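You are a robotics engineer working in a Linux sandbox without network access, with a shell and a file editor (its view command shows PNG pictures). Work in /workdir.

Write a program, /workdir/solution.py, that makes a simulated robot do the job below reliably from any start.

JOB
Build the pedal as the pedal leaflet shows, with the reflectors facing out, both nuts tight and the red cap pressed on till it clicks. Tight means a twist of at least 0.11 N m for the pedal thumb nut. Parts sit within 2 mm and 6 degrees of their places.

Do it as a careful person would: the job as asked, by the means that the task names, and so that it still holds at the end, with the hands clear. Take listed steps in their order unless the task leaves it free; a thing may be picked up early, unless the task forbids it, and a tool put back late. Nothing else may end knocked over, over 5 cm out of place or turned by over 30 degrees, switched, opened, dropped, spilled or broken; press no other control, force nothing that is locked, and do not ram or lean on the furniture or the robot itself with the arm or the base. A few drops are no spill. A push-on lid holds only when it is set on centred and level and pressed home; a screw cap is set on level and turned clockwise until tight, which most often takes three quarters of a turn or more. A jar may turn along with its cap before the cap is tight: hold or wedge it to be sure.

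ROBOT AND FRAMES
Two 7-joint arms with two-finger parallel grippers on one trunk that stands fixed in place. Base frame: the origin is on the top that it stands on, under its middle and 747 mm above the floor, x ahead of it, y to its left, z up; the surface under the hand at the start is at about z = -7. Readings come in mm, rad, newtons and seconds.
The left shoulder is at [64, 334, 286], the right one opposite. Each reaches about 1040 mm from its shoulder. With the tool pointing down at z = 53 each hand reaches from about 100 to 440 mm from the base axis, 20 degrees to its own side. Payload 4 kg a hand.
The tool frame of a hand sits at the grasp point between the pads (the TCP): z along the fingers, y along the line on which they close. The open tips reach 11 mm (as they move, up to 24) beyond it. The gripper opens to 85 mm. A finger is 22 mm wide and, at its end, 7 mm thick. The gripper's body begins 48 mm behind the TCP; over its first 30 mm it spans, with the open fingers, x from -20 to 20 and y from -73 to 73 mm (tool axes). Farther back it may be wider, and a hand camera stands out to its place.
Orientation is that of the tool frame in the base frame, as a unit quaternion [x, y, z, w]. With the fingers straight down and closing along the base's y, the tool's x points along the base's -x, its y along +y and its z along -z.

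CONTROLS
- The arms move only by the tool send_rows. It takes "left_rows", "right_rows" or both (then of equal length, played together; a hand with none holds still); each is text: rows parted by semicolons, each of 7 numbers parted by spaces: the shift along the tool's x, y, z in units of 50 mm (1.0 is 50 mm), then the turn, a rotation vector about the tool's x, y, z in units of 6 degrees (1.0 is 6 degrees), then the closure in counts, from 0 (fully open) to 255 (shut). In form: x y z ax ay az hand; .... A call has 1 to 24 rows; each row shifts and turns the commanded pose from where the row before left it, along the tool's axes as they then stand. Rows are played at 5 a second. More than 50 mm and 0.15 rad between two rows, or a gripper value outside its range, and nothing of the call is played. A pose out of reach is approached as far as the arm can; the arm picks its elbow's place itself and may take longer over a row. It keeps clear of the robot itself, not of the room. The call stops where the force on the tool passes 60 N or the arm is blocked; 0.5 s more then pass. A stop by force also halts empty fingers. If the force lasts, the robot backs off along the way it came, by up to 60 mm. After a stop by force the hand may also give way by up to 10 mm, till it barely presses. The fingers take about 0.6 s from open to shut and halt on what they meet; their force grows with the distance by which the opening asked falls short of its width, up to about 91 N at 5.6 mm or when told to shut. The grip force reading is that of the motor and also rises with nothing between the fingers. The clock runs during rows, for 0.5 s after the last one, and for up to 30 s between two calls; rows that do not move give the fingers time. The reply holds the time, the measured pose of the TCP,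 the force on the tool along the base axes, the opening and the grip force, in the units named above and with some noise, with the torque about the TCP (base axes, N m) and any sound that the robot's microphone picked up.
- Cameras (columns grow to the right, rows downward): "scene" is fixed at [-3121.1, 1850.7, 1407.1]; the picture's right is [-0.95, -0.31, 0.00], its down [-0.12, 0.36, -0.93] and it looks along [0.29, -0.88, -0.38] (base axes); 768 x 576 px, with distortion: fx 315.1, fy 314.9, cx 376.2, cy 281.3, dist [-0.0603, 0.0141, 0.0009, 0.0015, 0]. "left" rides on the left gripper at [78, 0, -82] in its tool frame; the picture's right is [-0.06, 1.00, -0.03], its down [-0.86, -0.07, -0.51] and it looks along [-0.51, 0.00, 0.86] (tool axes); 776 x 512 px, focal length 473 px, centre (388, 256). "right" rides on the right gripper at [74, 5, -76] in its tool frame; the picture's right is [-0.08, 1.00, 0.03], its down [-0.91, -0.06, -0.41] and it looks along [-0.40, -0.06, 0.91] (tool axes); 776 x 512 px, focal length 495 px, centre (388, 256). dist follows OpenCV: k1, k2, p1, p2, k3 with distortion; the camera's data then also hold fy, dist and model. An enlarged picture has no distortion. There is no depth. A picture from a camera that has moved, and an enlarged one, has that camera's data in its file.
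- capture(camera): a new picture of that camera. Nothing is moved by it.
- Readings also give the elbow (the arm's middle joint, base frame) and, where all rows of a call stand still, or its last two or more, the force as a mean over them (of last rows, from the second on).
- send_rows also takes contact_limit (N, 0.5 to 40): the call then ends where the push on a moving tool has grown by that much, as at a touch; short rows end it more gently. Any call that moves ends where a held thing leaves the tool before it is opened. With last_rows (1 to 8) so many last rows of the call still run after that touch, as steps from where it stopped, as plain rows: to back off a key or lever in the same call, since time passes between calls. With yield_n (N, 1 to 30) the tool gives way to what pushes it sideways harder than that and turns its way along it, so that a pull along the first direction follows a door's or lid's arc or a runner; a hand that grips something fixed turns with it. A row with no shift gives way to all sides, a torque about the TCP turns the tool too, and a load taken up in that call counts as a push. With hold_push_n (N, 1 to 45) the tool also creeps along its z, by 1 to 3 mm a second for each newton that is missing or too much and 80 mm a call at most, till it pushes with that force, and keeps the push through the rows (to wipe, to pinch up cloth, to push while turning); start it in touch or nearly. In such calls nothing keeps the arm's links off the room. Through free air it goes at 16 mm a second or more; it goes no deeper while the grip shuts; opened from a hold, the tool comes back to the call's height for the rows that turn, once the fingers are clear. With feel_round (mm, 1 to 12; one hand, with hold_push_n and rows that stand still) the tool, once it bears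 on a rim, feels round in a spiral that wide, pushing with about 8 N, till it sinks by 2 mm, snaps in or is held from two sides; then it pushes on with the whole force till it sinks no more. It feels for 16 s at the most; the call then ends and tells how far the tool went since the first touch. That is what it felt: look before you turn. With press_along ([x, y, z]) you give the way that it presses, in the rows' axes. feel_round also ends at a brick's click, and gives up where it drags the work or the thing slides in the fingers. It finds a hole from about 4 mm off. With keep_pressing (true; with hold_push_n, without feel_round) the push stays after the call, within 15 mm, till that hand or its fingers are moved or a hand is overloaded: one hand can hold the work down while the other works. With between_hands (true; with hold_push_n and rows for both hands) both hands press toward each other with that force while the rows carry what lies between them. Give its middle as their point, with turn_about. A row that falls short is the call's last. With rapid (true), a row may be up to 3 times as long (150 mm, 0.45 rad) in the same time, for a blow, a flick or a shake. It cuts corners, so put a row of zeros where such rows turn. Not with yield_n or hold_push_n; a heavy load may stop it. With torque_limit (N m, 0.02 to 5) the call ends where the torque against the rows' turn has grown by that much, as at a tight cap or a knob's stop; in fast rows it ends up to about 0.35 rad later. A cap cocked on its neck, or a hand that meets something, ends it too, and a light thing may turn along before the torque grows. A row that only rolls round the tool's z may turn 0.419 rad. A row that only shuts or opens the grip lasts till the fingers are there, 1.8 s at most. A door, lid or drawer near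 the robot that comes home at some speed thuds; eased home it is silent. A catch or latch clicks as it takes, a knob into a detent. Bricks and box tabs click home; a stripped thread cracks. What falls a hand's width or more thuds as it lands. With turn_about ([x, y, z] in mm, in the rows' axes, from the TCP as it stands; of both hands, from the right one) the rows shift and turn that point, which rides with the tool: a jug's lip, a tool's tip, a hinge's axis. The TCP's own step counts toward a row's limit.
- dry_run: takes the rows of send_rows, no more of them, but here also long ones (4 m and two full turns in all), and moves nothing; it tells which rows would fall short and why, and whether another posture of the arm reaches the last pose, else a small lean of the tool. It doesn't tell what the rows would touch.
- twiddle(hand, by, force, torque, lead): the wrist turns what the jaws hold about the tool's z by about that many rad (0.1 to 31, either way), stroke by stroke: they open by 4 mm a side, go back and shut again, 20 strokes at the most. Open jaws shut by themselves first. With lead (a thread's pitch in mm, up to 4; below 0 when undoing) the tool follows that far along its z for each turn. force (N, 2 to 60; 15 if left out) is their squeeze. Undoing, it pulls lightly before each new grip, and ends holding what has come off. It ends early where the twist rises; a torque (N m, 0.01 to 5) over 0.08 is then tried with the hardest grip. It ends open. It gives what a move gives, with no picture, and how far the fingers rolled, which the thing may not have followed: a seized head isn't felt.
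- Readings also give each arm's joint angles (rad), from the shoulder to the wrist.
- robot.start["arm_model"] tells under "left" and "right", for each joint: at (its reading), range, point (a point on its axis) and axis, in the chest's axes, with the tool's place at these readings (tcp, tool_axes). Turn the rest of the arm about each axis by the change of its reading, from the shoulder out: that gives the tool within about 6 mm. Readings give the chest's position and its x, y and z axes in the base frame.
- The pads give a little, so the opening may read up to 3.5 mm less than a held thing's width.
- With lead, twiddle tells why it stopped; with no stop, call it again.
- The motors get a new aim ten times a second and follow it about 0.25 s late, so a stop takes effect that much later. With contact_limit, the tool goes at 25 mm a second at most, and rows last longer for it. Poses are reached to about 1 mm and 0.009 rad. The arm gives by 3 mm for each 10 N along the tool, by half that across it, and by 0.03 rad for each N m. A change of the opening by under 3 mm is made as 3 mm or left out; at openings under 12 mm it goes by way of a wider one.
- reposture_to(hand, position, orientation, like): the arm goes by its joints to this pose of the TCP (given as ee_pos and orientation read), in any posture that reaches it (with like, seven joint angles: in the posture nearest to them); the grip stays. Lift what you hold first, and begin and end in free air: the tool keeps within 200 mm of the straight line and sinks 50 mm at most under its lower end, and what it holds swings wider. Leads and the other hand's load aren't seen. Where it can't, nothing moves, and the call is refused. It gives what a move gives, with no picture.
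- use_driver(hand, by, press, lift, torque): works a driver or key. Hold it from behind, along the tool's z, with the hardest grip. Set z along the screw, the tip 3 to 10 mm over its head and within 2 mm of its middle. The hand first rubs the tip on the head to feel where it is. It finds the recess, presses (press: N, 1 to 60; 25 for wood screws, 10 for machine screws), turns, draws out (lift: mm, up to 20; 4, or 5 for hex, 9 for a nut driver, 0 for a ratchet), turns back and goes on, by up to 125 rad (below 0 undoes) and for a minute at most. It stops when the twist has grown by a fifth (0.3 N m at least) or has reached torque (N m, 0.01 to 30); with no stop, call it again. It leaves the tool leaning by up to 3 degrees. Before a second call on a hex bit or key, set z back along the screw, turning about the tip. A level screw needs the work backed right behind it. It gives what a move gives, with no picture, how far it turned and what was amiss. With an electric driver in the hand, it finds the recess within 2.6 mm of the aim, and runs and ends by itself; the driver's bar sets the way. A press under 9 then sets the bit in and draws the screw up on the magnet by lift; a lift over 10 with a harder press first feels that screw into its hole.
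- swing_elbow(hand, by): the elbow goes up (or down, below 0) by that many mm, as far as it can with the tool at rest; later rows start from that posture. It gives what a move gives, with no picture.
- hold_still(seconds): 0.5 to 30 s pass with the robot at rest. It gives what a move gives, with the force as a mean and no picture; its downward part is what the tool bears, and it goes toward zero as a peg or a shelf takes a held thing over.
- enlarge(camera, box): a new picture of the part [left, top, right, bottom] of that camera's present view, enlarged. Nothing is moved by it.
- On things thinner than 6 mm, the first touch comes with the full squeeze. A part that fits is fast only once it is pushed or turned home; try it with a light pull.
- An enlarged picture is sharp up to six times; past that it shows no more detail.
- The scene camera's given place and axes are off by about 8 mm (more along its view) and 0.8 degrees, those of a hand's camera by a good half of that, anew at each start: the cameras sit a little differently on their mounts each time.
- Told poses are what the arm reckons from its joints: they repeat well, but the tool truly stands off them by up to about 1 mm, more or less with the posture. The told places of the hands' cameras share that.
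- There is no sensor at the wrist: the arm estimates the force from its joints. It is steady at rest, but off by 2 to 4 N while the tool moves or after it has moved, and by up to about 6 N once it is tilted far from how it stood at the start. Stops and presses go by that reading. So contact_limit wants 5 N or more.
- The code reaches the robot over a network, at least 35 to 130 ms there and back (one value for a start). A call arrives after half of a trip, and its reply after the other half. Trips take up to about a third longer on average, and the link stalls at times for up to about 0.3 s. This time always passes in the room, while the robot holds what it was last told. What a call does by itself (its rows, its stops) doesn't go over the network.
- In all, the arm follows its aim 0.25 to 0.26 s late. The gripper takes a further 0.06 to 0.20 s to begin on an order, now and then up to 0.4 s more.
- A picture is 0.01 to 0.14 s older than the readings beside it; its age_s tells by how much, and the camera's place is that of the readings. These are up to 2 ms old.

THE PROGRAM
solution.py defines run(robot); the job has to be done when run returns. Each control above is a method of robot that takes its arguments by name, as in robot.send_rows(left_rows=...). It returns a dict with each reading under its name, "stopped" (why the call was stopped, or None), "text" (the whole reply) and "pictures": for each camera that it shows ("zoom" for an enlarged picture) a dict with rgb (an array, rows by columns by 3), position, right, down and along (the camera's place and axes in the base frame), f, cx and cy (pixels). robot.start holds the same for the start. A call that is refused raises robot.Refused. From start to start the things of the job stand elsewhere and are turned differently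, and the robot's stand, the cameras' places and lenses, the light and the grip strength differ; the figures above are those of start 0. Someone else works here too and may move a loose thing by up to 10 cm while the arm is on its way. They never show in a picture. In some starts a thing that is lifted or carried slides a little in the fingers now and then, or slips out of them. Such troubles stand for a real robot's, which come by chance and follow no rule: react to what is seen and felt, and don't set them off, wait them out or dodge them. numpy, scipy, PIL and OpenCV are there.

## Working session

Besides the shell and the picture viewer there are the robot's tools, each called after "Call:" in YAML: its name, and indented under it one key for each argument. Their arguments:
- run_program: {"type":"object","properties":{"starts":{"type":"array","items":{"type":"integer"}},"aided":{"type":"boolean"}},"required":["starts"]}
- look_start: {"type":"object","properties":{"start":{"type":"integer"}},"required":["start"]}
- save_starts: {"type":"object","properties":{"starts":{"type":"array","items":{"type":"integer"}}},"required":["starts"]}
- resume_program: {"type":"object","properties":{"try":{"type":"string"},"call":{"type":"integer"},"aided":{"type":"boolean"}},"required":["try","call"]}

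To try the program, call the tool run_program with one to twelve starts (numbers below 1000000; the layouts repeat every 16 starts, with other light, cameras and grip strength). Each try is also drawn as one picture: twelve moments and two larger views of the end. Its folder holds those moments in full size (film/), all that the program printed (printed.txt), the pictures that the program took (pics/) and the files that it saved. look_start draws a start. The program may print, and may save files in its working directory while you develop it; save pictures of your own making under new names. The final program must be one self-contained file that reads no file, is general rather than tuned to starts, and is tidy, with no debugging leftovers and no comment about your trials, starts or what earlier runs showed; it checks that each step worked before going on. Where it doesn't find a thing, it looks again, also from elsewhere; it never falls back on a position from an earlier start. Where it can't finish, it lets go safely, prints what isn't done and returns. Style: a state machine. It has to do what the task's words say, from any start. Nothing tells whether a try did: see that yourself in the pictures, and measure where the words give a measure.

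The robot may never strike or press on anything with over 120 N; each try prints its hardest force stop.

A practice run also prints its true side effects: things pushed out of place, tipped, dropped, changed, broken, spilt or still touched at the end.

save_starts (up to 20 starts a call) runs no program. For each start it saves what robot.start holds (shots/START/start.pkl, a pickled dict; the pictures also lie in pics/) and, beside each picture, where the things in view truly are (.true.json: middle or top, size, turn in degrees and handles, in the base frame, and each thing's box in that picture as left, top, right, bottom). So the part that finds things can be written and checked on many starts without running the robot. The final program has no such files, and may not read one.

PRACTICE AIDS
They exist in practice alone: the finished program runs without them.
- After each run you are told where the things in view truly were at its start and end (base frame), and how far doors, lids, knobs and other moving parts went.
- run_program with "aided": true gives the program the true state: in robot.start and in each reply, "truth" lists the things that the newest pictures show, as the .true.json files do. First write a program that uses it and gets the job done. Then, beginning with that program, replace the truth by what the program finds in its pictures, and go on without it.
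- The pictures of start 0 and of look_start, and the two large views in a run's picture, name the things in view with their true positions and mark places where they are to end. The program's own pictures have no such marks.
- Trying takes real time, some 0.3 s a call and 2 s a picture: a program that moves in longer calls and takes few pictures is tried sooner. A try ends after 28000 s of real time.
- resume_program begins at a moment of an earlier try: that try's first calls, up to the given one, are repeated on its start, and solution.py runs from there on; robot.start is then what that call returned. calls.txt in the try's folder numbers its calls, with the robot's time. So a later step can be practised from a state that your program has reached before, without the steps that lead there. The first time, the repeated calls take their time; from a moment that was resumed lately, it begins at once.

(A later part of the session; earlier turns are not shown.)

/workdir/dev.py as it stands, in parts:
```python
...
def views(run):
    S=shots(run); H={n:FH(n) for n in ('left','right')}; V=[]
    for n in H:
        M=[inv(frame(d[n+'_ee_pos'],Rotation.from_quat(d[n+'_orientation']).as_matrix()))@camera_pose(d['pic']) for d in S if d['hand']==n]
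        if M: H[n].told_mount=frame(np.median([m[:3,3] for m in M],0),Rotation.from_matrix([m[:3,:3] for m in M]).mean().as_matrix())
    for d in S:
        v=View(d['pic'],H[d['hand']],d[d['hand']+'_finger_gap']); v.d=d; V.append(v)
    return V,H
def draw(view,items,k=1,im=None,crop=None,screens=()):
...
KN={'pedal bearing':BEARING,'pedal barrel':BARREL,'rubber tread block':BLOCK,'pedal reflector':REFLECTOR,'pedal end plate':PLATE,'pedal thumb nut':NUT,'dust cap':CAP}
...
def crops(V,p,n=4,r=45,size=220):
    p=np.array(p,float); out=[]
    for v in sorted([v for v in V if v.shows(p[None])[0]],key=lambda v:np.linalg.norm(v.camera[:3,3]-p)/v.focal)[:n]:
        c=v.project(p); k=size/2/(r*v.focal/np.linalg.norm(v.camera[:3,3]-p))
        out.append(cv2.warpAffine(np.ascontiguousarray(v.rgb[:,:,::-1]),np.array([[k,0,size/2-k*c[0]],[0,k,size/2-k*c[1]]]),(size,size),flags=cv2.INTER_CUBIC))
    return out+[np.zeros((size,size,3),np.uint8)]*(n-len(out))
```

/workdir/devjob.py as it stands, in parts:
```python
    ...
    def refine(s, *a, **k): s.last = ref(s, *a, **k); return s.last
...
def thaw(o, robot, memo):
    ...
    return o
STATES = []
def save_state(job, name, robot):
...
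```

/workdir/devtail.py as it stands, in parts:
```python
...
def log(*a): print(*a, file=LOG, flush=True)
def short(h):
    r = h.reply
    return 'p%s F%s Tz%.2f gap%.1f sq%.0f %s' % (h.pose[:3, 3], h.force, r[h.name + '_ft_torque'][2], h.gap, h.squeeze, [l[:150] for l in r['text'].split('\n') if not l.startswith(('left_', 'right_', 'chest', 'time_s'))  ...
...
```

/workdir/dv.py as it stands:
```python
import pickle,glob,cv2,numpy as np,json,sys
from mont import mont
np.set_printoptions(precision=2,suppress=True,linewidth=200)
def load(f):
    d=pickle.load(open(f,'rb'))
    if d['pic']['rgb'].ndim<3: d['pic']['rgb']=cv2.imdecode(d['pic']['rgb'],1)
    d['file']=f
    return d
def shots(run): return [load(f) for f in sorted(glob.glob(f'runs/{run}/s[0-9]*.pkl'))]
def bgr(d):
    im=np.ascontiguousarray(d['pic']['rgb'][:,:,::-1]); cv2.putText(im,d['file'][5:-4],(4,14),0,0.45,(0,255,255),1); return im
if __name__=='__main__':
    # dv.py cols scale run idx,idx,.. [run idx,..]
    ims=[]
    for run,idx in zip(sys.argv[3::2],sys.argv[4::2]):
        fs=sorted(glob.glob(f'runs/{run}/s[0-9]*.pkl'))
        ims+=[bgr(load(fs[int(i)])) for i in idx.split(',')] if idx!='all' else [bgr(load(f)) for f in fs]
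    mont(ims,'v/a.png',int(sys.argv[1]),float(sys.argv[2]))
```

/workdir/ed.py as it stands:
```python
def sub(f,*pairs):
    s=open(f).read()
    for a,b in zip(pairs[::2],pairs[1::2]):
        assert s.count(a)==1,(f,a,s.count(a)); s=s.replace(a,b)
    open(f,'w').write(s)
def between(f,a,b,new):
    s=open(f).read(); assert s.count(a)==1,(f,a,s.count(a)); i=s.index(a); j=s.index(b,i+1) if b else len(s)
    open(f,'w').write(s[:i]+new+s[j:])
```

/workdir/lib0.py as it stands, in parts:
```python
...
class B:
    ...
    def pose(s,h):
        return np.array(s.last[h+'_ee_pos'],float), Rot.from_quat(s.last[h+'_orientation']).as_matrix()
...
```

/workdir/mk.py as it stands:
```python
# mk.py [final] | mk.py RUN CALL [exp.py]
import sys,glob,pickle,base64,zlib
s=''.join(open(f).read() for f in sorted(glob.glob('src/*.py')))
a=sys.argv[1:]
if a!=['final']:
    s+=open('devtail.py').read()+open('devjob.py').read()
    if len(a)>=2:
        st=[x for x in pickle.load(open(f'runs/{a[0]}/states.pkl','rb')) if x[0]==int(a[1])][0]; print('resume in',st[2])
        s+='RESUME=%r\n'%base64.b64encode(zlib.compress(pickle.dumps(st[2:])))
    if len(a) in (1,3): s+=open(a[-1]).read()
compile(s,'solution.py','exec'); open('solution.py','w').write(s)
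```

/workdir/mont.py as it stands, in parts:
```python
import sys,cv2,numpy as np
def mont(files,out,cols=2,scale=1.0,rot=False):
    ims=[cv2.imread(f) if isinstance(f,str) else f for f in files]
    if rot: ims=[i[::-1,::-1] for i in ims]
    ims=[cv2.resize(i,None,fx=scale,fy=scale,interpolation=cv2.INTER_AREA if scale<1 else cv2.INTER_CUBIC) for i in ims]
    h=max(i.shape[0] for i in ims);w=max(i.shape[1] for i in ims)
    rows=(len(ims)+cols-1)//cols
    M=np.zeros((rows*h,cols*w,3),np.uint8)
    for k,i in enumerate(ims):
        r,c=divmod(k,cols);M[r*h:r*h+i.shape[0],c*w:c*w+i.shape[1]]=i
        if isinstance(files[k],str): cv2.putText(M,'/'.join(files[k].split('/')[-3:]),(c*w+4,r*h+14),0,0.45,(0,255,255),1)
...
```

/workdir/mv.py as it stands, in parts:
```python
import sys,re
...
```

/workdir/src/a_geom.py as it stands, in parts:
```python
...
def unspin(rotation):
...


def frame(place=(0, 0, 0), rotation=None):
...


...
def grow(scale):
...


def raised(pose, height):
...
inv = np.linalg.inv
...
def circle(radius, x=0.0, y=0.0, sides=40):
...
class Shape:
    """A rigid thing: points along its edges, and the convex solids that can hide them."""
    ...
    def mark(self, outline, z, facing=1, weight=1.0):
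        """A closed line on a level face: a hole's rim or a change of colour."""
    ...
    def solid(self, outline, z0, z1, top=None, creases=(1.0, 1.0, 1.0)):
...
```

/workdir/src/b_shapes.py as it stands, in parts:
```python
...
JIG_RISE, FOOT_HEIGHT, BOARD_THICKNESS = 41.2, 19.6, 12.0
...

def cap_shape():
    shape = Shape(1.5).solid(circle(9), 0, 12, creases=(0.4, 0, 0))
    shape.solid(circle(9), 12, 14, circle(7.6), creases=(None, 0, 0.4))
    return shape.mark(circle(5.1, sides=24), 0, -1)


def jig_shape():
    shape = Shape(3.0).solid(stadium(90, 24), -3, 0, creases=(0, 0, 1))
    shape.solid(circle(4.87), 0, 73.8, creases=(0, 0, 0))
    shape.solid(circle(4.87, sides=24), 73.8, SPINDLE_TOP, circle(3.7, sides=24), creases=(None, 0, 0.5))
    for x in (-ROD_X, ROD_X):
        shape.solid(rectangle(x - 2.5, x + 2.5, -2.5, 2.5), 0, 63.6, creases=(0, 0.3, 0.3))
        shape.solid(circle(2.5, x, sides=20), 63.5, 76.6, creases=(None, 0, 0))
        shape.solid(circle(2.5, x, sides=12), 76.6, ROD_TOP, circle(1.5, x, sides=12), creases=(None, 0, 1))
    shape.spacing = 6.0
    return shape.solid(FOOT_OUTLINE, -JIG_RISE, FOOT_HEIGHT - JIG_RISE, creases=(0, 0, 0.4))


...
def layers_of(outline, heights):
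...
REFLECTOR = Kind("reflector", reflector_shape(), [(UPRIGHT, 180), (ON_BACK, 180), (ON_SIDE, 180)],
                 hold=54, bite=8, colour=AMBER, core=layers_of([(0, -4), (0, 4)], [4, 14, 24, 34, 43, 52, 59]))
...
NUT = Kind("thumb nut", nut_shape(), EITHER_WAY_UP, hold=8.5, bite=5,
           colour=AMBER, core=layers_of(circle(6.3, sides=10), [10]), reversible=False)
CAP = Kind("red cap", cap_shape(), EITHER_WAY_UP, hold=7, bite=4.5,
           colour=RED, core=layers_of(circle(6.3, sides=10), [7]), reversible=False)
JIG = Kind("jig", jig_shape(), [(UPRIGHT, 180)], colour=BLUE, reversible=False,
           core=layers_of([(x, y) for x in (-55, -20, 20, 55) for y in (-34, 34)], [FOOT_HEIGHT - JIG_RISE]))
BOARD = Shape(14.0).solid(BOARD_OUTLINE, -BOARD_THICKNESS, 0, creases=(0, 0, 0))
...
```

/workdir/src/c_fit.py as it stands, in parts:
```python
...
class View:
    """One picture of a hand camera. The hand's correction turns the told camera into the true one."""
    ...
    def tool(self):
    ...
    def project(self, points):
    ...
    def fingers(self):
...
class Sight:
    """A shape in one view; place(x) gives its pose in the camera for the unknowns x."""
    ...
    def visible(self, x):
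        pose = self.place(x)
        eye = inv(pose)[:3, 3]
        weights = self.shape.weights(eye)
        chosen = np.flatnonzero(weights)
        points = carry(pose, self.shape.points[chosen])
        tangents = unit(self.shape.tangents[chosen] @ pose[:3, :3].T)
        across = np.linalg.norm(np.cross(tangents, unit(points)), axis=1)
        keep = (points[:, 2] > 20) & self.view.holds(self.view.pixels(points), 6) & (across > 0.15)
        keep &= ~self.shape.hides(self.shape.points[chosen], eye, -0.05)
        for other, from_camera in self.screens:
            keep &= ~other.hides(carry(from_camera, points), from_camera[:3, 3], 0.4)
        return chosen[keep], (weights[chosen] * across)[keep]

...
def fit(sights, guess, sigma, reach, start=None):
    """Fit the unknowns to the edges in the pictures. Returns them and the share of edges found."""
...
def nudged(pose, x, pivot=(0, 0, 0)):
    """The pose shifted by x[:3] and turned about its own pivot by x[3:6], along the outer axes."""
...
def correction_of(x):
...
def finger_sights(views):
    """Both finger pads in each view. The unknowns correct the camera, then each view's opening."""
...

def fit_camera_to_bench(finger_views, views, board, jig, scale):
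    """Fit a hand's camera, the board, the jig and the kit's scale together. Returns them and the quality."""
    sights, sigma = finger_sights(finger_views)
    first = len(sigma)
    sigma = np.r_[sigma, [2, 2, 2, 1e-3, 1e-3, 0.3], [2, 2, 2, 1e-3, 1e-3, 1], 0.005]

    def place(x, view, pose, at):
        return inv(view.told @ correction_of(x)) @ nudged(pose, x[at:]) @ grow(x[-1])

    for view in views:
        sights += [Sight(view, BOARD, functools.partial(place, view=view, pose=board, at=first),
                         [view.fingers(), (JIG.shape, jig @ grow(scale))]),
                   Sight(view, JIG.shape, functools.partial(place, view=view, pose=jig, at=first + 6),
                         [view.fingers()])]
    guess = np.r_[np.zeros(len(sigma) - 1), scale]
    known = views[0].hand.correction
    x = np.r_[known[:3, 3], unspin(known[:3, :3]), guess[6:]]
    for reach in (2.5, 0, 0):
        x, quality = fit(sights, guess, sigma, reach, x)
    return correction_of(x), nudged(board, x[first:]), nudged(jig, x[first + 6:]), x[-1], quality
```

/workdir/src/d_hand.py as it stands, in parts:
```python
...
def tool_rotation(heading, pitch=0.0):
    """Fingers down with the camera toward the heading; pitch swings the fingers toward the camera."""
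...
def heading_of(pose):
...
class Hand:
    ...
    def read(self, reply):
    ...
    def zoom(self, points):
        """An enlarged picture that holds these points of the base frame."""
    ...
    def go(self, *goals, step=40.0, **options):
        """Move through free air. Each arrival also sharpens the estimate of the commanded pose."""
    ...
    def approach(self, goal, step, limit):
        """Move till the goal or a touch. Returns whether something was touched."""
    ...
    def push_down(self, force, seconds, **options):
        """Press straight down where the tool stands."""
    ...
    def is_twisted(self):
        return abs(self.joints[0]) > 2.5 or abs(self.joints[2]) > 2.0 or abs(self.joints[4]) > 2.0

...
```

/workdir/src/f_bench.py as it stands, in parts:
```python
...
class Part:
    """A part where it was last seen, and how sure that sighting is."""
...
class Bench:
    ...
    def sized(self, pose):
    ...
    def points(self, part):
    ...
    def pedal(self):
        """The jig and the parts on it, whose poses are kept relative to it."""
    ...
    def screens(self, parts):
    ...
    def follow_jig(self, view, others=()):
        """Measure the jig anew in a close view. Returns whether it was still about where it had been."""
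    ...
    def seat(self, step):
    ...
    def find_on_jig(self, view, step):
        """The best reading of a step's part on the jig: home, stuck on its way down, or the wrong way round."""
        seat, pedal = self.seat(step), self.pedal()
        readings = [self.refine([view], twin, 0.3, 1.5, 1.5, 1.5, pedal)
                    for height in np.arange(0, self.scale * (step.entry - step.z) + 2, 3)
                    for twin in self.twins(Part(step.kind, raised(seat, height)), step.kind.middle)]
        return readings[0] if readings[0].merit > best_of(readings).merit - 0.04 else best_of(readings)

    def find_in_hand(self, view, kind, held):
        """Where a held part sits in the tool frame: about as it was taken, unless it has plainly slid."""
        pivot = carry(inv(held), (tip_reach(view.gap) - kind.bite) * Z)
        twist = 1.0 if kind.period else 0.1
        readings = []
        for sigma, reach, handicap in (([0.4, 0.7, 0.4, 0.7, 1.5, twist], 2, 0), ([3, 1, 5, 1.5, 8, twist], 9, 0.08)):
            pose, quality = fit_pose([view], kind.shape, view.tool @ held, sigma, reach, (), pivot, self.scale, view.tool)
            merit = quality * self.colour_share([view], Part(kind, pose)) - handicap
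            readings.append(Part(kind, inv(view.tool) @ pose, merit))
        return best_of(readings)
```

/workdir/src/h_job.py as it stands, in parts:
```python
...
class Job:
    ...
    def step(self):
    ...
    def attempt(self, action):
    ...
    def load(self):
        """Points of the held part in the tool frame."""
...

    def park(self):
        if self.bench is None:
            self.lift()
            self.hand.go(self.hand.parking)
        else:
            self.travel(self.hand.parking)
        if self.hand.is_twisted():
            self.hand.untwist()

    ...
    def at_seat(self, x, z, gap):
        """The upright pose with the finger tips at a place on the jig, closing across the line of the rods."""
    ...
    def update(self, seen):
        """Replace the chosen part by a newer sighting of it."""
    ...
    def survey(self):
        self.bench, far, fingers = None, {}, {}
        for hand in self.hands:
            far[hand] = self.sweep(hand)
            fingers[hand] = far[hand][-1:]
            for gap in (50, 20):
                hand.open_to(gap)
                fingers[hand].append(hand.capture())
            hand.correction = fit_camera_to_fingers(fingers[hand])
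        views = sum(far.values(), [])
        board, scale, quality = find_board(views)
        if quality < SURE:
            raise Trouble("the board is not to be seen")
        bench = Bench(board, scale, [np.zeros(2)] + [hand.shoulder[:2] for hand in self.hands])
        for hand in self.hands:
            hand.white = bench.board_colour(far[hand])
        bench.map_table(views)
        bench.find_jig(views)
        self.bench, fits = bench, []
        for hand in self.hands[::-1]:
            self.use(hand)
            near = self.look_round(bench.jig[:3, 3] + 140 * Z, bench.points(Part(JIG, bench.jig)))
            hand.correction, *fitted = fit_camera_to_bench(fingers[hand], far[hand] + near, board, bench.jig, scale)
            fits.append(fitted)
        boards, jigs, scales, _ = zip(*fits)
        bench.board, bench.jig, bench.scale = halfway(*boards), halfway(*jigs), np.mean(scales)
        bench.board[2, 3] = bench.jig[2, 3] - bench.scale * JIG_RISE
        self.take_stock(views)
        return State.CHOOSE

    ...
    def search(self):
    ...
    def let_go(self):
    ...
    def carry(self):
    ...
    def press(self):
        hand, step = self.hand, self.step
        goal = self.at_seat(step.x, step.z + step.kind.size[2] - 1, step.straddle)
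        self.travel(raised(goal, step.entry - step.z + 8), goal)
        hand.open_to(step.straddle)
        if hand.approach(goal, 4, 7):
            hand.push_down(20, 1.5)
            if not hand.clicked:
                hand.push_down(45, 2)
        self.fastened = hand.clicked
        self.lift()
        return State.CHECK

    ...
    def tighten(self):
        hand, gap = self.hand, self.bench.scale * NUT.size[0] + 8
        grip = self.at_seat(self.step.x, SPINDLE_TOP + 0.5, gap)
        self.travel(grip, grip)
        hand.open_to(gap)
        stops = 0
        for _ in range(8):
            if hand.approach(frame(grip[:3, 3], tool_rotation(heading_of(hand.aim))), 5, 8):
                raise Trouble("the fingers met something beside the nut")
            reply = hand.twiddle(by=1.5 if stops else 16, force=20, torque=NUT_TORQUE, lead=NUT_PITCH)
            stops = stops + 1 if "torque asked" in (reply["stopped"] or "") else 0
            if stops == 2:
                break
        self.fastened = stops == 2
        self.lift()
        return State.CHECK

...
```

View /workdir/v/a.png

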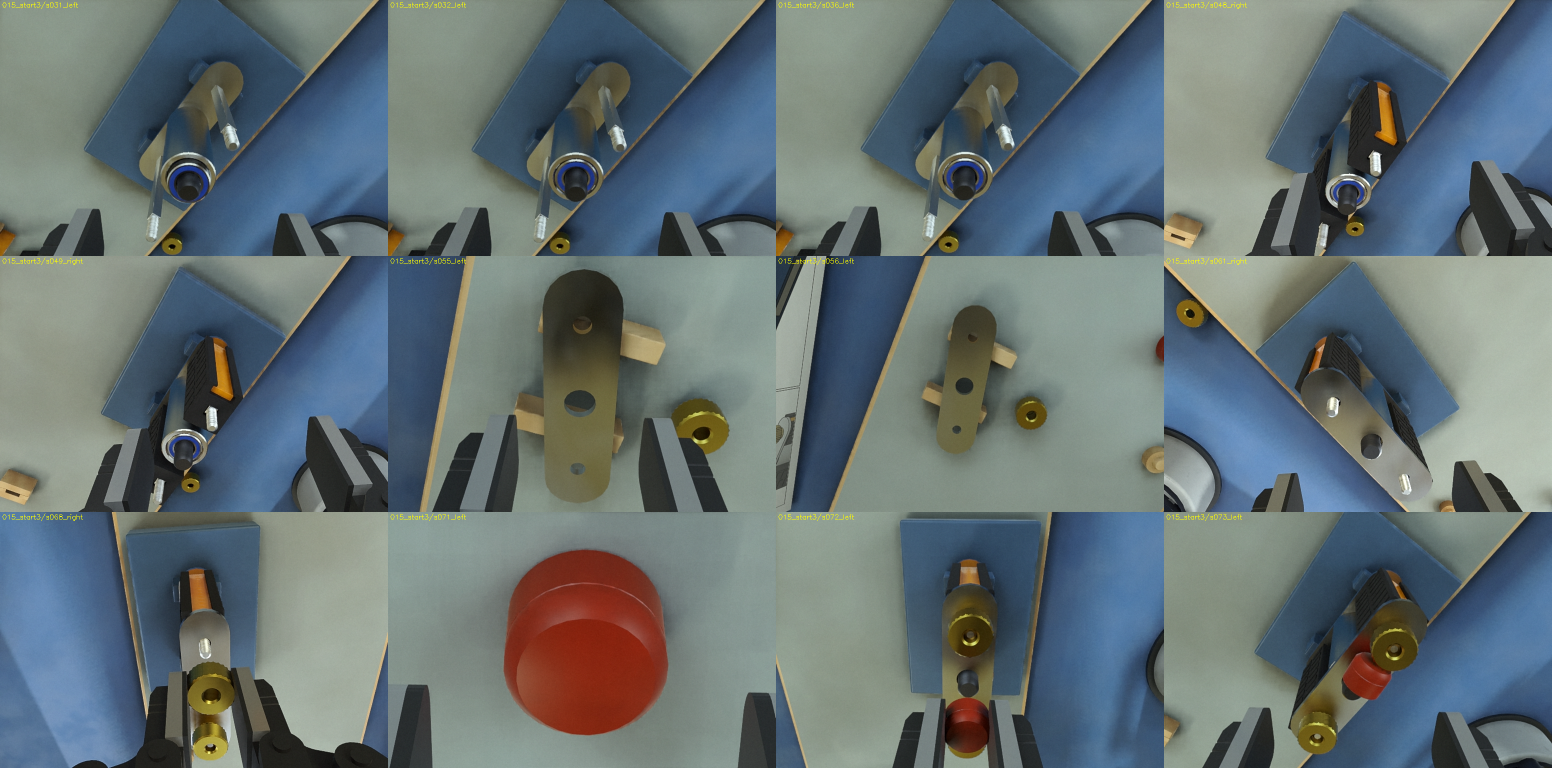

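```bash
cd /workdir && python3 - <<'E'
import re
for l in open('runs/015_start3/moves.txt'):
    m=re.match(r'(\d+) t(\d+) (\w+) (\w) (\d+) .*?(\[[-\d., ]+\]) F .* q (\[.*?\])',l)
    if m and (int(m[1])<95 or 315<int(m[1])<333) and (int(m[5])>5 or m[3]=='repostu'): print(*m.groups())
E
cat >> dev.py <<'E'
def jobrun(run):
    """states and views of a dev run"""
    G=globals(); G.setdefault('Spy',type('Spy',(),{}))
    if 'thaw' not in G: s=open('/workdir/devjob.py').read(); exec(s[s.index('KINDS ='):s.index('STATES =')],G)
    S=pickle.load(open(f'runs/{run}/states.pkl','rb'))
    def at(pic):
        st=[x for x in S if x[1]<=pic][-1]; st=st if st[2]!='survey' else S[S.index(st)+1]
        j=object.__new__(Job); vars(j).update(thaw(st[3],None,{})); j.state=st[2]; return j
    def view(pic,job):
        d=load(glob.glob(f'runs/{run}/s{pic:03d}_*.pkl')[0]); v=View(d['pic'],[h for h in job.hands if h.name==d['hand']][0],d[d['hand']+'_finger_gap']); v.d=d; return v
    return S,at,view
E
cat > t4.py <<'E'
exec(open('dev.py').read())
S,at,view=jobrun('015_start3'); ims=[]
j=at(71); b=j.bench; s=.995
V=[view(70,j),view(71,j)]
P=frame([260,-306.8,9.2])
# fit circles separately in both views
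for r,z in ((9,0),(9,9),(7.2,14)):
    sh=Shape(1.0).solid(circle(9),0,5,creases=(1,None or 0,None)) if z==0 else Shape(1.0).mark(circle(9),0)
    x,q=fit([Sight(v,sh,lambda x,v=v:inv(v.camera)@frame(x[:3])@P@grow(x[3]/9)) for v in V],[0,0,z,r],[.2,.2,2,.7],2); print(r,z,x,q)
ims.append(draw(V[1],[(CAP.shape,P@grow(s))]))
j=at(72); v=view(72,j); ims.append(cv2.resize(draw(v,[(CAP.shape,v.tool@j.held@grow(s))],k=3,crop=512),(512,512)))
j=at(68); v=view(68,j); ims.append(draw(v,[(NUT.shape,v.tool@j.held@grow(s))],k=3,crop=512))
j=at(73); v=view(73,j); ims+=crops([v],[215,-30,125],1,20,512)
j=at(67); v=view(67,j); p=j.bench.refine([v],j.part,1,.5,0,2); ims.append(draw(v,[(NUT.shape,p.pose@grow(s))]))
j=at(48); v=view(48,j); ims.append(draw(v,[(REFLECTOR.shape,j.bench.sized(j.bench.seat(j.step)))],k=3,crop=512,screens=j.bench.screens(j.bench.pedal())))
mont([cv2.copyMakeBorder(i,0,0,0,776-i.shape[1],0) for i in ims],'v/a.png',3,.7)
E
python3 t4.py
```

```text
1 6 send_ro l 24 [214.9, 512.0, 332.2] [-0.68 -0.17  0.15  1.93  0.03  1.38  0.63]
2 8 send_ro l 9 [139.8, 640.5, 330.3] [-0.93  0.02  0.4   1.77 -0.01  1.35  0.02]
3 13 send_ro r 24 [286.3, -456.5, 339.8] [ 0.36 -0.49  0.72  2.06  0.14  1.17  0.55]
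21 31 send_ro r 17 [140.1, -639.3, 329.7] [-0.27  0.01  1.08  1.78 -0.01  1.35  0.04]
22 34 send_ro l 14 [280.4, 469.8, 340.7] [-0.54 -0.35  0.25  2.08 -0.21  1.13  0.85]
40 51 send_ro l 6 [216.1, -17.6, 194.5] [-1.15 -0.69 -1.71  1.87 -0.73  1.26 -0.33]
43 55 send_ro l 17 [215.9, -17.5, 194.6] [-1.4  -0.42 -2.25  1.87 -0.38  1.03  1.4 ]
46 62 send_ro l 24 [144.6, 588.1, 317.7] [-2.31  0.85 -2.11  1.87  0.7   1.75 -0.89]
50 70 send_ro r 22 [215.4, -17.9, 194.4] [ 0.8   0.26 -0.38  1.98  0.12  0.92 -1.76]
53 74 send_ro r 18 [215.5, -17.7, 194.4] [ 0.44  0.36 -0.85  1.97  0.33  0.96  0.12]
56 91 send_ro r 23 [138.9, -639.9, 330.2] [-0.69  0.02  0.66  1.77 -0.01  1.36  0.04]
58 97 send_ro l 24 [239.3, -132.5, 191.4] [-1.53 -0.65 -2.37  1.49 -0.47  1.19  0.2 ]
63 103 send_ro l 7 [217.1, -247.4, 67.0] [-1.6  -0.97 -2.56  1.21 -0.54  1.1   0.39]
67 108 send_ro l 10 [216.7, -247.7, 172.8] [-1.59 -0.86 -2.5   1.08 -0.48  1.34  0.33]
69 110 send_ro l 8 [213.1, -18.4, 173.0] [-1.52 -0.41 -2.44  1.91 -0.33  0.94  0.7 ]
72 114 send_ro l 11 [213.1, -17.5, 145.4] [-1.54 -0.45 -2.45  1.97 -0.38  0.84  0.76]
73 117 send_ro l 12 [213.2, -17.5, 99.2] [-1.61 -0.53 -2.53  2.02 -0.46  0.71  0.83]
75 120 send_ro l 6 [213.6, -17.1, 171.2] [-1.53 -0.4  -2.44  1.93 -0.33  0.91  0.71]
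78 123 send_ro l 7 [214.0, -17.4, 170.3] [-1.42 -0.45 -2.29  1.91 -0.41  0.96  0.19]
81 129 send_ro l 20 [141.1, 640.3, 330.2] [-2.29  0.83 -1.99  1.72  0.75  1.77 -0.99]
83 134 send_ro l 24 [239.5, -125.2, 200.6] [-1.56 -0.61 -2.42  1.5  -0.41  1.19 -0.01]
84 136 send_ro l 7 [206.9, -316.5, 168.8] [-1.66 -1.03 -2.57  0.7  -0.48  1.51  0.19]
90 142 send_ro l 8 [206.8, -316.6, 75.4] [-1.63 -1.11 -2.56  0.84 -0.54  1.31  0.24]
92 146 send_ro l 11 [206.7, -316.5, 212.0] [-1.68 -1.01 -2.53  0.58 -0.51  1.64  0.17]
94 149 send_ro l 10 [212.3, -17.0, 211.3] [-1.44 -0.36 -2.34  1.85 -0.3   1.05  0.68]
318 494 send_ro r 19 [141.1, -640.1, 331.9] [-0.3   0.01  1.04  1.77 -0.01  1.36  0.04]
320 500 send_ro l 24 [308.4, -233.3, 168.6] [-1.81 -0.88 -2.63  1.   -0.39  1.35 -0.9 ]
325 504 send_ro l 7 [308.1, -233.4, 61.1] [-1.81 -1.   -2.66  1.13 -0.46  1.11 -0.84]
327 506 send_ro l 6 [308.7, -233.7, 35.2] [-1.8  -1.03 -2.65  1.14 -0.47  1.07 -0.84]
329 510 send_ro l 11 [308.2, -233.7, 172.5] [-1.81 -0.88 -2.62  0.99 -0.4   1.36 -0.9 ]
331 514 send_ro l 13 [217.2, -46.8, 172.4] [-1.64 -0.44 -2.61  1.83 -0.26  0.95  0.61]
9 0 [-0.08  0.05  0.07  8.73] 0.7263347717095453
9 9 [-0.07  0.05 10.34  8.94] 0.6877207051730975
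7.2 14 [-0.04 -0.07 10.81  8.82] 0.6920228858453397
```

View /workdir/v/a.png

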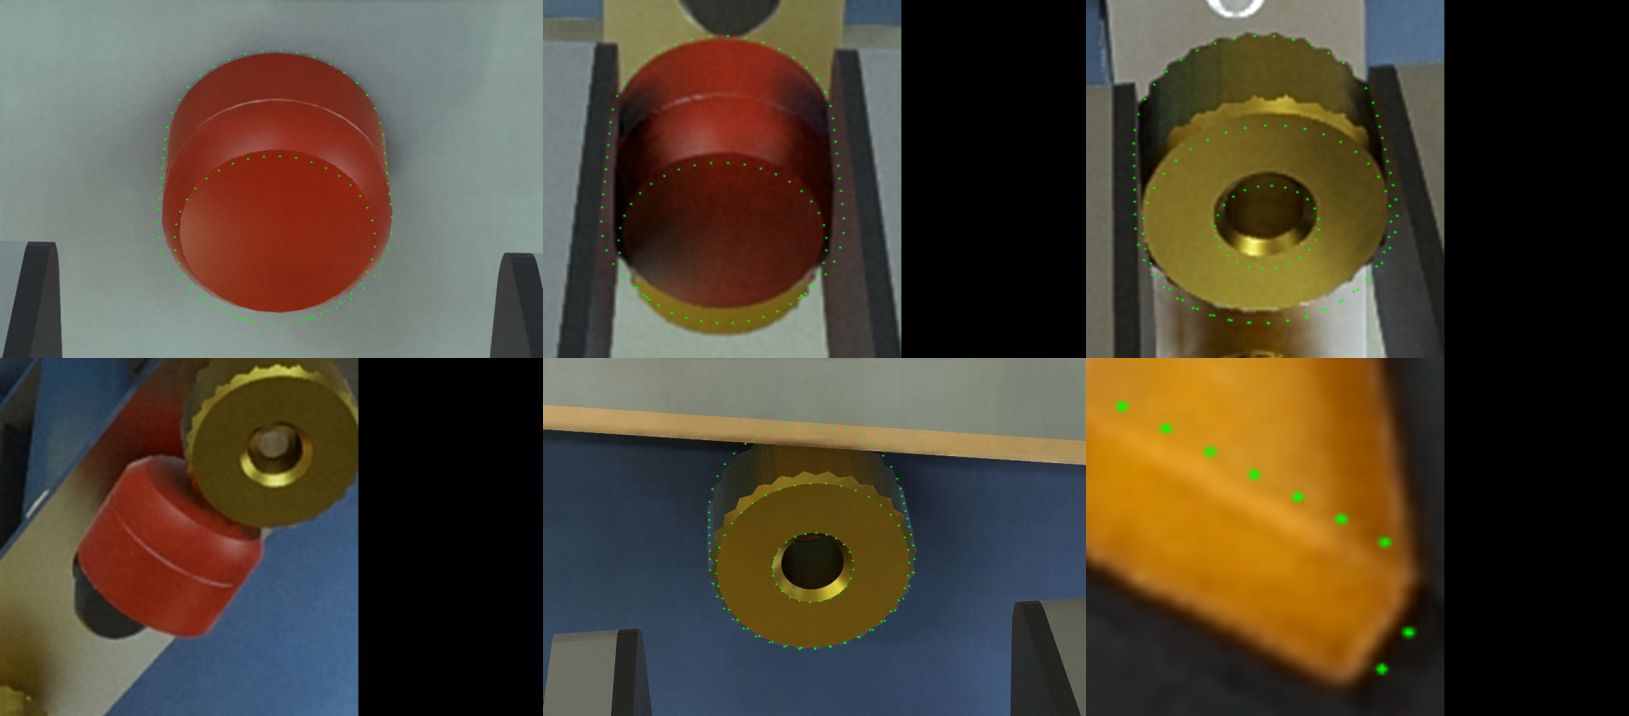

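```bash
cd /workdir && grep -n repostu runs/015_start3/moves.txt | cut -c1-300 | head -5; Q=1 python3 mv.py 015_start3 22-48 | cut -c1-160; cat > t4.py <<'E'
exec(open('dev.py').read())
S,at,view=jobrun('015_start3'); ims=[]
j=at(71); b=j.bench; s=.995
V=[view(70,j),view(71,j)]
P=frame([259.93,-306.75,9.2])
def ring(v,r,z,im,c):
    for p in v.project(carry(P@grow(s),layers_of(circle(r,sides=50),[z]))): cv2.circle(im,(int((p[0]+.5)*32),int((p[1]+.5)*32)),16,c,-1,cv2.LINE_AA,4)
for v in V:
    im=cv2.resize(v.rgb[:,:,::-1],None,fx=2,fy=2,interpolation=cv2.INTER_CUBIC)
    for r,z,c in((8.85,0.2,(0,255,0)),(8.9,7,(0,255,255)),(8.85,10.5,(255,255,0)),(7.65,13.6,(255,0,0))): ring(v,r,z,im,c)
    ims.append(im[100:950,350:1200])
mont(ims,'v/a.png',2,.9)
E
python3 t4.py
```

```text
652:568 t1275 repostu r 1   [140.2, -640.1, 330.4] F [1.5, -0.1, 0.6] g 85.2 0.2 q [-1.48  0.04 -0.16  1.75  0.    1.36  0.01] 
22 t34 l 14 0  [280.4 469.8 340.7] F [-1.5 -1.0 -1.2] g 85.2 0.0 q [-0.54 -0.35  0.25  2.08 -0.21  1.13  0.85] 
23 capture pic 8
24 t36 l 4 0  [259.8 400.2 310.9] F [-1.1 -0.2 -1.1] g 85.2 0.1 q [-0.53 -0.29 -0.09  2.08 -0.06  1.27  0.45] 
25 capture pic 9
26 t38 l 5 0  [279.6 279.7 340.2] F [-0.7 -1.6 -1.0] g 85.2 0.1 q [-0.48 -0.57 -0.35  2.15 -0.27  1.16  0.21] 
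27 capture pic 10
28 t39 l 4 0  [260.1 210.3 310.9] F [0.0 0.3 -1.8] g 85.2 0.2 q [-0.62 -0.38 -0.79  2.02 -0.26  1.31 -0.09] 
29 capture pic 11
30 t41 l 5 0  [279.7 90.3 340.4] F [-1.3 -1.2 -1.3] g 85.2 0.1 q [-0.66 -0.59 -1.05  1.9  -0.39  1.2  -0.32] 
31 capture pic 12
32 t42 l 4 0  [259.5 19.6 310.5] F [-0.4 0.5 -2.0] g 85.2 0.0 q [-1.07 -0.54 -1.5   1.69 -0.51  1.42 -0.38] 
33 capture pic 13
34 t43 l 1 105  [259.4 19.6 310.5] F [-0.6 0.4 -2.0] g 50.4 0.1 q [-1.07 -0.54 -1.5   1.69 -0.51  1.42 -0.38] 
35 capture pic 14
36 t44 l 1 195  [259.4 19.6 310.5] F [-0.3 0.3 -2.0] g 20.4 0.0 q [-1.07 -0.54 -1.5   1.69 -0.51  1.42 -0.38] 
37 capture pic 15
38 t49 l 1 0  [259.4 19.7 310.4] F [-0.5 0.2 -2.0] g 85.2 0.1 q [-1.07 -0.54 -1.5   1.69 -0.51  1.42 -0.38] 
40 t51 l 6 0  [216.1 -17.6 194.5] F [-1.2 -0.9 -0.7] g 85.2 0.0 q [-1.15 -0.69 -1.71  1.87 -0.73  1.26 -0.33] 
41 enlarge pic 16
43 t55 l 17 0  [215.9 -17.5 194.6] F [-0.9 -0.3 -0.2] g 85.2 0.0 q [-1.4  -0.42 -2.25  1.87 -0.38  1.03  1.4 ] 
44 enlarge pic 17
46 t62 l 24 0  [144.6 588.1 317.7] F [0.4 -0.3 -1.4] g 85.2 0.1 q [-2.31  0.85 -2.11  1.87  0.7   1.75 -0.89] 
47 t63 l 3 0  [139.3 640.9 328.4] F [-0.5 0.7 -0.2] g 85.2 0.0 q [-2.3   0.82 -1.98  1.73  0.75  1.75 -0.98] 
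48 t65 r 1 0  [140.0 -639.3 329.7] F [0.5 -1.6 0.9] g 85.2 0.2 q [-0.27  0.01  1.08  1.78 -0.01  1.35  0.04] 
```

View /workdir/v/a.png

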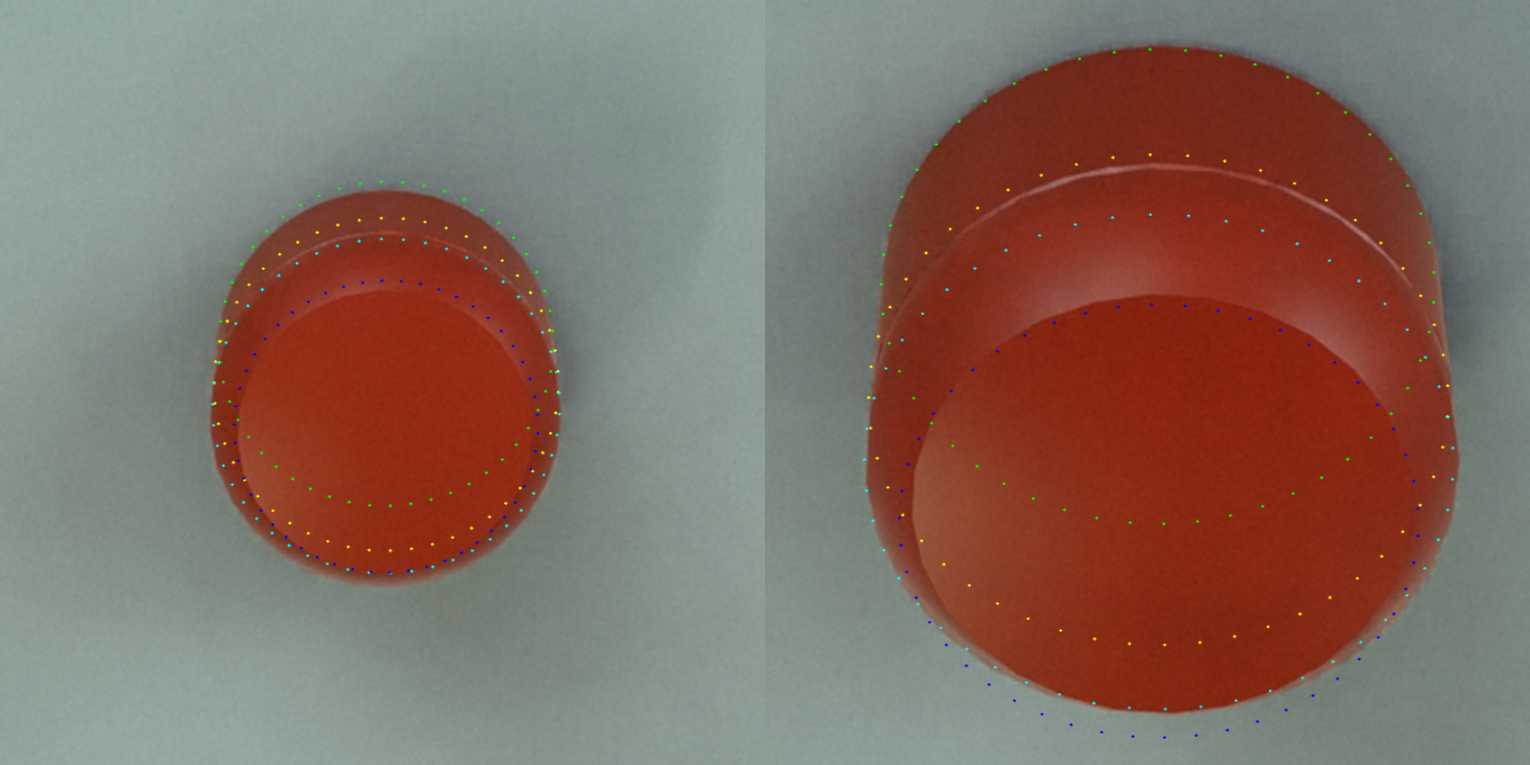

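```bash
cd /workdir && cat > t5.py <<'E'
exec(open('dev.py').read())
run=sys.argv[1]
S,at,view=jobrun(run); j=at(0); b=j.bench
V=[view(i,j) for i in range(20)]
def cal(fv,views,jig,scale,board=None,tie=True):
    sights,sigma=finger_sights(fv); first=len(sigma)
    sigma=np.r_[sigma,[2,2,2,1e-3,1e-3,.3],[2,2,3,1e-3,1e-3,1],.02]
    for v in views:
        sights.append(Sight(v,JIG.shape,lambda x,v=v:inv(v.told@correction_of(x))@nudged(jig,x[first+6:])@grow(x[-1]),[v.fingers()]))
        if board is not None:
            def pl(x,v=v):
                B=nudged(board,x[first:]); B[2,3]=jig[2,3]+x[first+8]-x[-1]*JIG_RISE; return inv(v.told@correction_of(x))@B@grow(x[-1])
            sights.append(Sight(v,BOARD,pl,[v.fingers(),(JIG.shape,jig@grow(scale))]))
    guess=np.r_[np.zeros(len(sigma)-1),scale]; k=views[0].hand.correction
    x=np.r_[k[:3,3],unspin(k[:3,:3]),guess[6:]]
    for reach in (2.5,0,0,0): x,q=fit(sights,guess,sigma,reach,x)
    return x[:6],nudged(jig,x[first+6:])[:3,3],round(x[-1],4),round(q,2)
for o,n in ((0,18),(8,16)):
    fv=V[o+5:o+8]; far=V[o:o+6]; near=V[n:n+2]
    print(fv[0].hand.name)
    print(' near     ',*cal(fv,near,b.jig,b.scale))
    print(' near+far ',*cal(fv,near+far,b.jig,b.scale))
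    print(' near+far2',*cal(fv,near+far[3:],b.jig,b.scale))
    print(' tied     ',*cal(fv,near+far,b.jig,b.scale,b.board))
    more=[view(i,j) for i in ((22,23,26,27,30,31) if o else ())]
    if more: print(' more',*cal(fv,near+far+more,b.jig,b.scale))
E
python3 t5.py 015_start3
```

```text
right
 near      [-4.32  1.37  0.4  -0.66  0.03 -0.25] [213.6  -18.16  51.  ] 0.9882 0.86
 near+far  [-4.43  1.44  0.12 -0.6   0.06 -0.31] [213.58 -18.13  50.32] 0.9912 0.77
 near+far2 [-4.46  1.44  0.08 -0.6   0.07 -0.33] [213.57 -18.13  50.28] 0.9918 0.78
 tied      [-4.53  1.51 -0.13 -0.55  0.09 -0.35] [213.59 -18.15  49.78] 0.996 0.79
left
 near      [-4.58 -0.09  2.35 -0.26 -0.39 -0.13] [213.24 -17.54  49.08] 0.9938 0.87
 near+far  [-4.47 -0.14  2.62 -0.33 -0.44 -0.16] [213.31 -17.57  50.19] 0.9878 0.75
 near+far2 [-4.42 -0.13  2.57 -0.31 -0.46 -0.12] [213.3  -17.57  50.02] 0.9887 0.77
 tied      [-4.37 -0.08  2.44 -0.27 -0.49 -0.16] [213.37 -17.55  49.68] 0.9932 0.76
 more [-4.52 -0.1   2.68 -0.3  -0.41 -0.16] [213.37 -17.69  49.94] 0.9879 0.69
```

```bash
cd /workdir && python3 - <<'E'
from ed import *
between('src/b_shapes.py','def cap_shape():','def jig_shape','''def cap_shape():
    shape = Shape(1.5).solid(circle(8.87), 0.1, 10.7, creases=(0.4, 0, 0))
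    shape.solid(circle(8.87), 10.7, 13, circle(7.5), creases=(None, 0, 0.5))
    return shape.mark(circle(5.1, sides=24), 0, -1)


''')
sub('src/b_shapes.py','EITHER_WAY_UP, hold=7, bite=4.5,','EITHER_WAY_UP, hold=6.5, bite=4.5,')
between('src/c_fit.py','def fit_camera_to_bench',None,'''def fit_camera_to_bench(finger_views, views, board, jig, scale):
    """Fit a hand's camera, the board, the jig that stands on it and the kit's scale together."""
    sights, sigma = finger_sights(finger_views)
    sigma = np.r_[sigma, [2, 2, 0.3], [2, 2, 1], 3, 0.01]

    def poses(x):
        for pose, (dx, dy, yaw), rise in ((board, x[-8:-5], 0), (jig, x[-5:-2], JIG_RISE)):
            yield nudged(pose, np.array([dx, dy, x[-2] + x[-1] * rise - pose[2, 3], 0, 0, yaw]))

    def place(x, view, index):
        return inv(view.told @ correction_of(x)) @ list(poses(x))[index] @ grow(x[-1])

    for view in views:
        sights += [Sight(view, BOARD, functools.partial(place, view=view, index=0),
                         [view.fingers(), (JIG.shape, jig @ grow(scale))]),
                   Sight(view, JIG.shape, functools.partial(place, view=view, index=1), [view.fingers()])]
    guess = np.r_[np.zeros(len(sigma) - 2), board[2, 3], scale]
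    known = views[0].hand.correction
    x = np.r_[known[:3, 3], unspin(known[:3, :3]), guess[6:]]
    for reach in (2.5, 0, 0, 0):
        x, _ = fit(sights, guess, sigma, reach, x)
    return correction_of(x), *poses(x), x[-1]
''')
sub('src/c_fit.py','from_camera[:3, 3], 0.4)','from_camera[:3, 3], -0.1)')
sub('src/d_hand.py','abs(self.joints[0]) > 2.5 or abs(self.joints[2]) > 2.0 or','abs(self.joints[0]) > 2.5 or abs(self.joints[2]) > 1.8 or')
sub('src/f_bench.py','([3, 1, 5, 1.5, 8, twist], 9, 0.08)','([0.7, 1, 5, 1.5, 8, twist], 9, 0.08)',
 'self.refine([view], twin, 0.3, 1.5, 1.5, 1.5, pedal)','self.refine([view], twin, 0.5, 1.0, 1.5, 1.5, pedal)')
sub('src/h_job.py','''        boards, jigs, scales, _ = zip(*fits)''','''        boards, jigs, scales = zip(*fits)''',
'''        bench.board[2, 3] = bench.jig[2, 3] - bench.scale * JIG_RISE
''','',
'''    def park(self):
''','''    def park(self):
        twisted = self.hand.is_twisted()
''','''        if self.hand.is_twisted():
''','''        if twisted or self.hand.is_twisted():
''',
'self.at_seat(step.x, step.z + step.kind.size[2] - 1','self.at_seat(1.1 * step.x, step.z + step.kind.size[2] - 1',
'''            if hand.approach(frame(grip[:3, 3], tool_rotation(heading_of(hand.aim))), 5, 8):''','''            if hand.approach(grip, 5, 8):''')
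E
cat > t6.py <<'E'
# re-evaluate check / in-hand pictures of dev runs
exec(open('dev.py').read())
import re
def err(b,p,v):
    nm={v:k for k,v in KN.items()}[p.kind]; c=carry(b.sized(p.pose),p.kind.centre); T=[t for t in v.d['truth'] or [] if t['name']==nm]
    return (c-min(T,key=lambda t:np.linalg.norm(t['centre']-c))['centre']).round(1) if T else ''
for run in sys.argv[2:]:
    S,at,view=jobrun(run)
    for l in open(f'runs/{run}/log.txt'):
        m=re.match(r'\s+(find_on_jig|find_in_hand) #(\d+)',l)
        if not m or not re.search(sys.argv[1],l): continue
        j=at(int(m[2])); v=view(int(m[2]),j); b=j.bench
        if run=='015_start3': b.scale=.9946; b.board[2,3]=8.8
        if m[1]=='find_on_jig':
            b.follow_jig(v); p=b.find_on_jig(v,j.step); o=inv(b.seat(j.step))@p.pose
            print(run,m[2],'jig ',j.step.title,'m%.2f'%p.merit,o[:3,3],unspin(o[:3,:3]).round(1),err(b,p,v))
        else:
            k=j.step.kind; p=b.find_in_hand(v,k,j.held)
            print(run,m[2],'hand',k.name,'m%.2f'%p.merit,carry(p.pose,k.middle)-carry(j.held,k.middle),unspin(p.pose[:3,:3]@j.held[:3,:3].T).round(1),err(b,Part(k,v.tool@p.pose),v))
E
python3 t6.py . 015_start3
cat > exp3.py <<'E'
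def experiment(job, robot):
    b=job.bench; b.scale=.9946; b.board[2,3]=8.8; job.part.pose[2,3]=8.8
    job.attempt(job.pick); job.attempt(job.carry)
    h=job.hand; home=job.grasp.goal; job.attempt(lambda: 0)
    def rep(t): log(t,'%.2f'%(h.pose[2,3]-home[2,3]),short(h),[k for k in h.reply if not k.startswith(('left','right','chest'))])
    h.go(raised(home,13),step=10); rep('hover')
    h.approach(raised(home,-2),1,6); rep('touch')
    h.zoom(b.points(Part(CAP,h.pose@job.held)))
    for f in (5,10,15,20,28):
        h.push_down(f,1.2); rep('push%d'%f)
    job.let_go(); job.attempt(job.check); job.attempt(job.press); job.attempt(job.check)
E
python3 mk.py 015_start3 392 exp3.py
```

```text
015_start3 22 hand bearing m0.87 [-0.02  0.05 -0.09] [-0.1 -0.2 -0. ] [-0.4  0.8 -1.2]
015_start3 23 jig  lower bearing m0.65 [-0.03 -0.07  0.39] [ 0.4 -0.2 -0. ] [-0.   0.7 -0.3]
015_start3 26 hand barrel m0.61 [-0.56  0.05  1.94] [-0.2 -0.3 -0. ] [-0.4  0.5 -1.3]
015_start3 27 jig  barrel m0.74 [ 0.31  0.3  -0.59] [-0.1  0.2  0. ] [-0.4  1.  -1.6]
015_start3 30 hand bearing m0.88 [-0.24  0.05 -0.29] [ 0.  -0.1 -0. ] [-0.1  0.3 -1. ]
015_start3 31 jig  upper bearing m0.60 [0.84 0.51 7.03] [-1.9  2.   0. ] [ 0.  -1.1  0.7]
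015_start3 32 jig  upper bearing m0.80 [ 0.25  0.13 -0.29] [-0.2 -0.   0. ] [-0.7 -0.4 -0.4]
015_start3 33 jig  upper bearing m0.78 [ 0.22  0.13 -0.31] [-0.   0.1 -0. ] [-0.7 -0.3 -0.5]
015_start3 36 jig  upper bearing m0.81 [ 0.36 -0.14 -0.23] [ 0.1  0.1 -0. ] [-1.2  0.6 -0.4]
015_start3 39 hand tread block m0.59 [-0.29  0.28  0.73] [-0.6 -0.7 -0.1] [-0.5  0.6 -1.6]
015_start3 40 jig  first tread block m0.61 [-0.38 -0.44 -1.41] [-0.3  0.1  0.4] [-1.2  0.5 -2.1]
015_start3 43 hand tread block m0.57 [-0.86 -0.01  1.55] [-0.  -0.3  0.3] [ 0.5 -1.3 -1.4]
015_start3 44 jig  second tread block m0.66 [ 0.14  0.37 -1.28] [ 0.2  0.2 -0.7] [ 0.1 -0.8 -1.7]
015_start3 47 hand reflector m0.75 [0.26 0.16 0.48] [ 0.5 -0.5  0.2] [ 0.8 -0.3 -0.8]
015_start3 48 jig  first reflector m0.75 [-0.07 -0.15 -0.1 ] [-0.5  0.1 -0.2] [-0.6 -0.3 -0.8]
015_start3 49 jig  first reflector m0.74 [-0.04 -0.13 -0.1 ] [-0.4  0.  -0.1] [-0.5 -0.2 -0.8]
015_start3 52 hand reflector m0.62 [-0.12 -0.23  1.03] [ 1.6 -0.1  0. ] [ 0.6 -1.  -1.3]
015_start3 53 jig  second reflector m0.78 [ 0.06  0.07 -0.17] [ 0.2  0.  -0.1] [-0.3 -1.1 -0.5]
015_start3 60 hand end plate m0.69 [-0.52 -0.08  1.86] [ 0.  -0.   0.2] [ 0.5  0.1 -0.6]
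015_start3 61 jig  end plate m0.62 [-0.14  0.49  0.68] [-2.4  0.4 -0.1] [ 0.3 -0.7  0.5]
015_start3 64 hand thumb nut m0.66 [-0.14  0.03  0.02] [0.1 0.4 0. ] [-0.5 -0.3 -0.7]
015_start3 65 jig  first thumb nut m0.70 [ 0.1 -0.1 -0.3] [ 0.1 -0.4  0. ] [-0.6  0.7 -1.3]
015_start3 68 hand thumb nut m0.61 [ 0.5  -0.11  0.67] [ 0.1 -0.4 -0. ] [-0.2  0.3  0.8]
015_start3 69 jig  second thumb nut m0.69 [ 0.07  0.09 -0.49] [ 0.2 -0.   0. ] [-0.2 -0.9 -1.2]
015_start3 72 hand red cap m0.59 [-0.82 -0.03  1.27] [ 0.3 -0.1 -0. ] [-0.5  0.6 -1.6]
015_start3 73 jig  red cap m0.06 [-0.06  0.23 -0.21] [-0.1 -0.   0. ] [-1.5 12.3 -2.8]
resume in choose
```

Call:
resume_program:
  try: "015_start3"
  call: 392
  aided: true

```text
start 3: the program crashed; ended at 1047 s after 4 calls; force stops 0; side effects: none; picture: runs/016_start3/film.png
truly, at the start (base frame, mm): rubber tread block middle [292.0, -152.0, 41.0], turned -177.0 degrees; pedal end plate middle [352.0, -229.0, 23.0], turned 112.0 degrees; pedal thumb nut middle [308.0, -234.0, 16.0], turned 97.0 degrees; cassette leaflet middle [556.0, 249.0, 123.0], turned -84.0 degrees; pedal leaflet middle [546.0, -244.0, 123.0], turned -77.0 degrees; pedal board middle [268.0, -12.0, 11.0], turned -84.0 degrees; pedal spindle in its jig middle [213.0, -18.0, 69.0], turned -84.0 degrees
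truly, at the end (base frame, mm): pedal barrel middle [214.0, -19.0, 82.0], turned -4.0 degrees; rubber tread block middle [211.0, 12.0, 82.0], turned 96.0 degrees; pedal reflector middle [210.0, 21.0, 81.0], turned 96.0 degrees; rubber tread block middle [217.0, -47.0, 82.0], turned -83.0 degrees; pedal end plate middle [214.0, -18.0, 115.0], turned -84.0 degrees; pedal thumb nut middle [211.0, 10.0, 124.0], turned -157.0 degrees; pedal spindle in its jig middle [214.0, -18.0, 69.0], turned -84.0 degrees; pedal board middle [268.0, -12.0, 11.0], turned -84.0 degrees; hub in its jig middle [354.0, -3.0, -158.0], turned -84.0 degrees
Traceback (most recent call last):
  File "solution.py", line 1974, in run
    if 'experiment' in globals(): name = experiment(job, robot)
                                         ~~~~~~~~~~^^^^^^^^^^^^
  File "solution.py", line 1983, in experiment
    job.attempt(job.pick); job.attempt(job.carry)
                           ~~~~~~~~~~~^^^^^^^^^^^
  File "solution.py", line 1935, in attempt
    return at(s, action)
  File "solution.py", line 1492, in attempt
    return action()
  File "solution.py", line 1726, in carry
    plan = seating(grasp, step.kind, self.held, bench.seat(step), bench.scale, self.terrain())
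  File "solution.py", line 1351, in seating
    up, middle = standing_end(kind, held), scale * kind.middle
                 ~~~~~~~~~~~~^^^^^^^^^^^^
  File "solution.py", line 1346, in standing_end
    return -held[:3, 2] if kind.reversible and held[2, 2] > 0 else held[:3, 2]
                                                                   ~~~~^^^^^^^
TypeError: 'NoneType' object is not subscriptable
```

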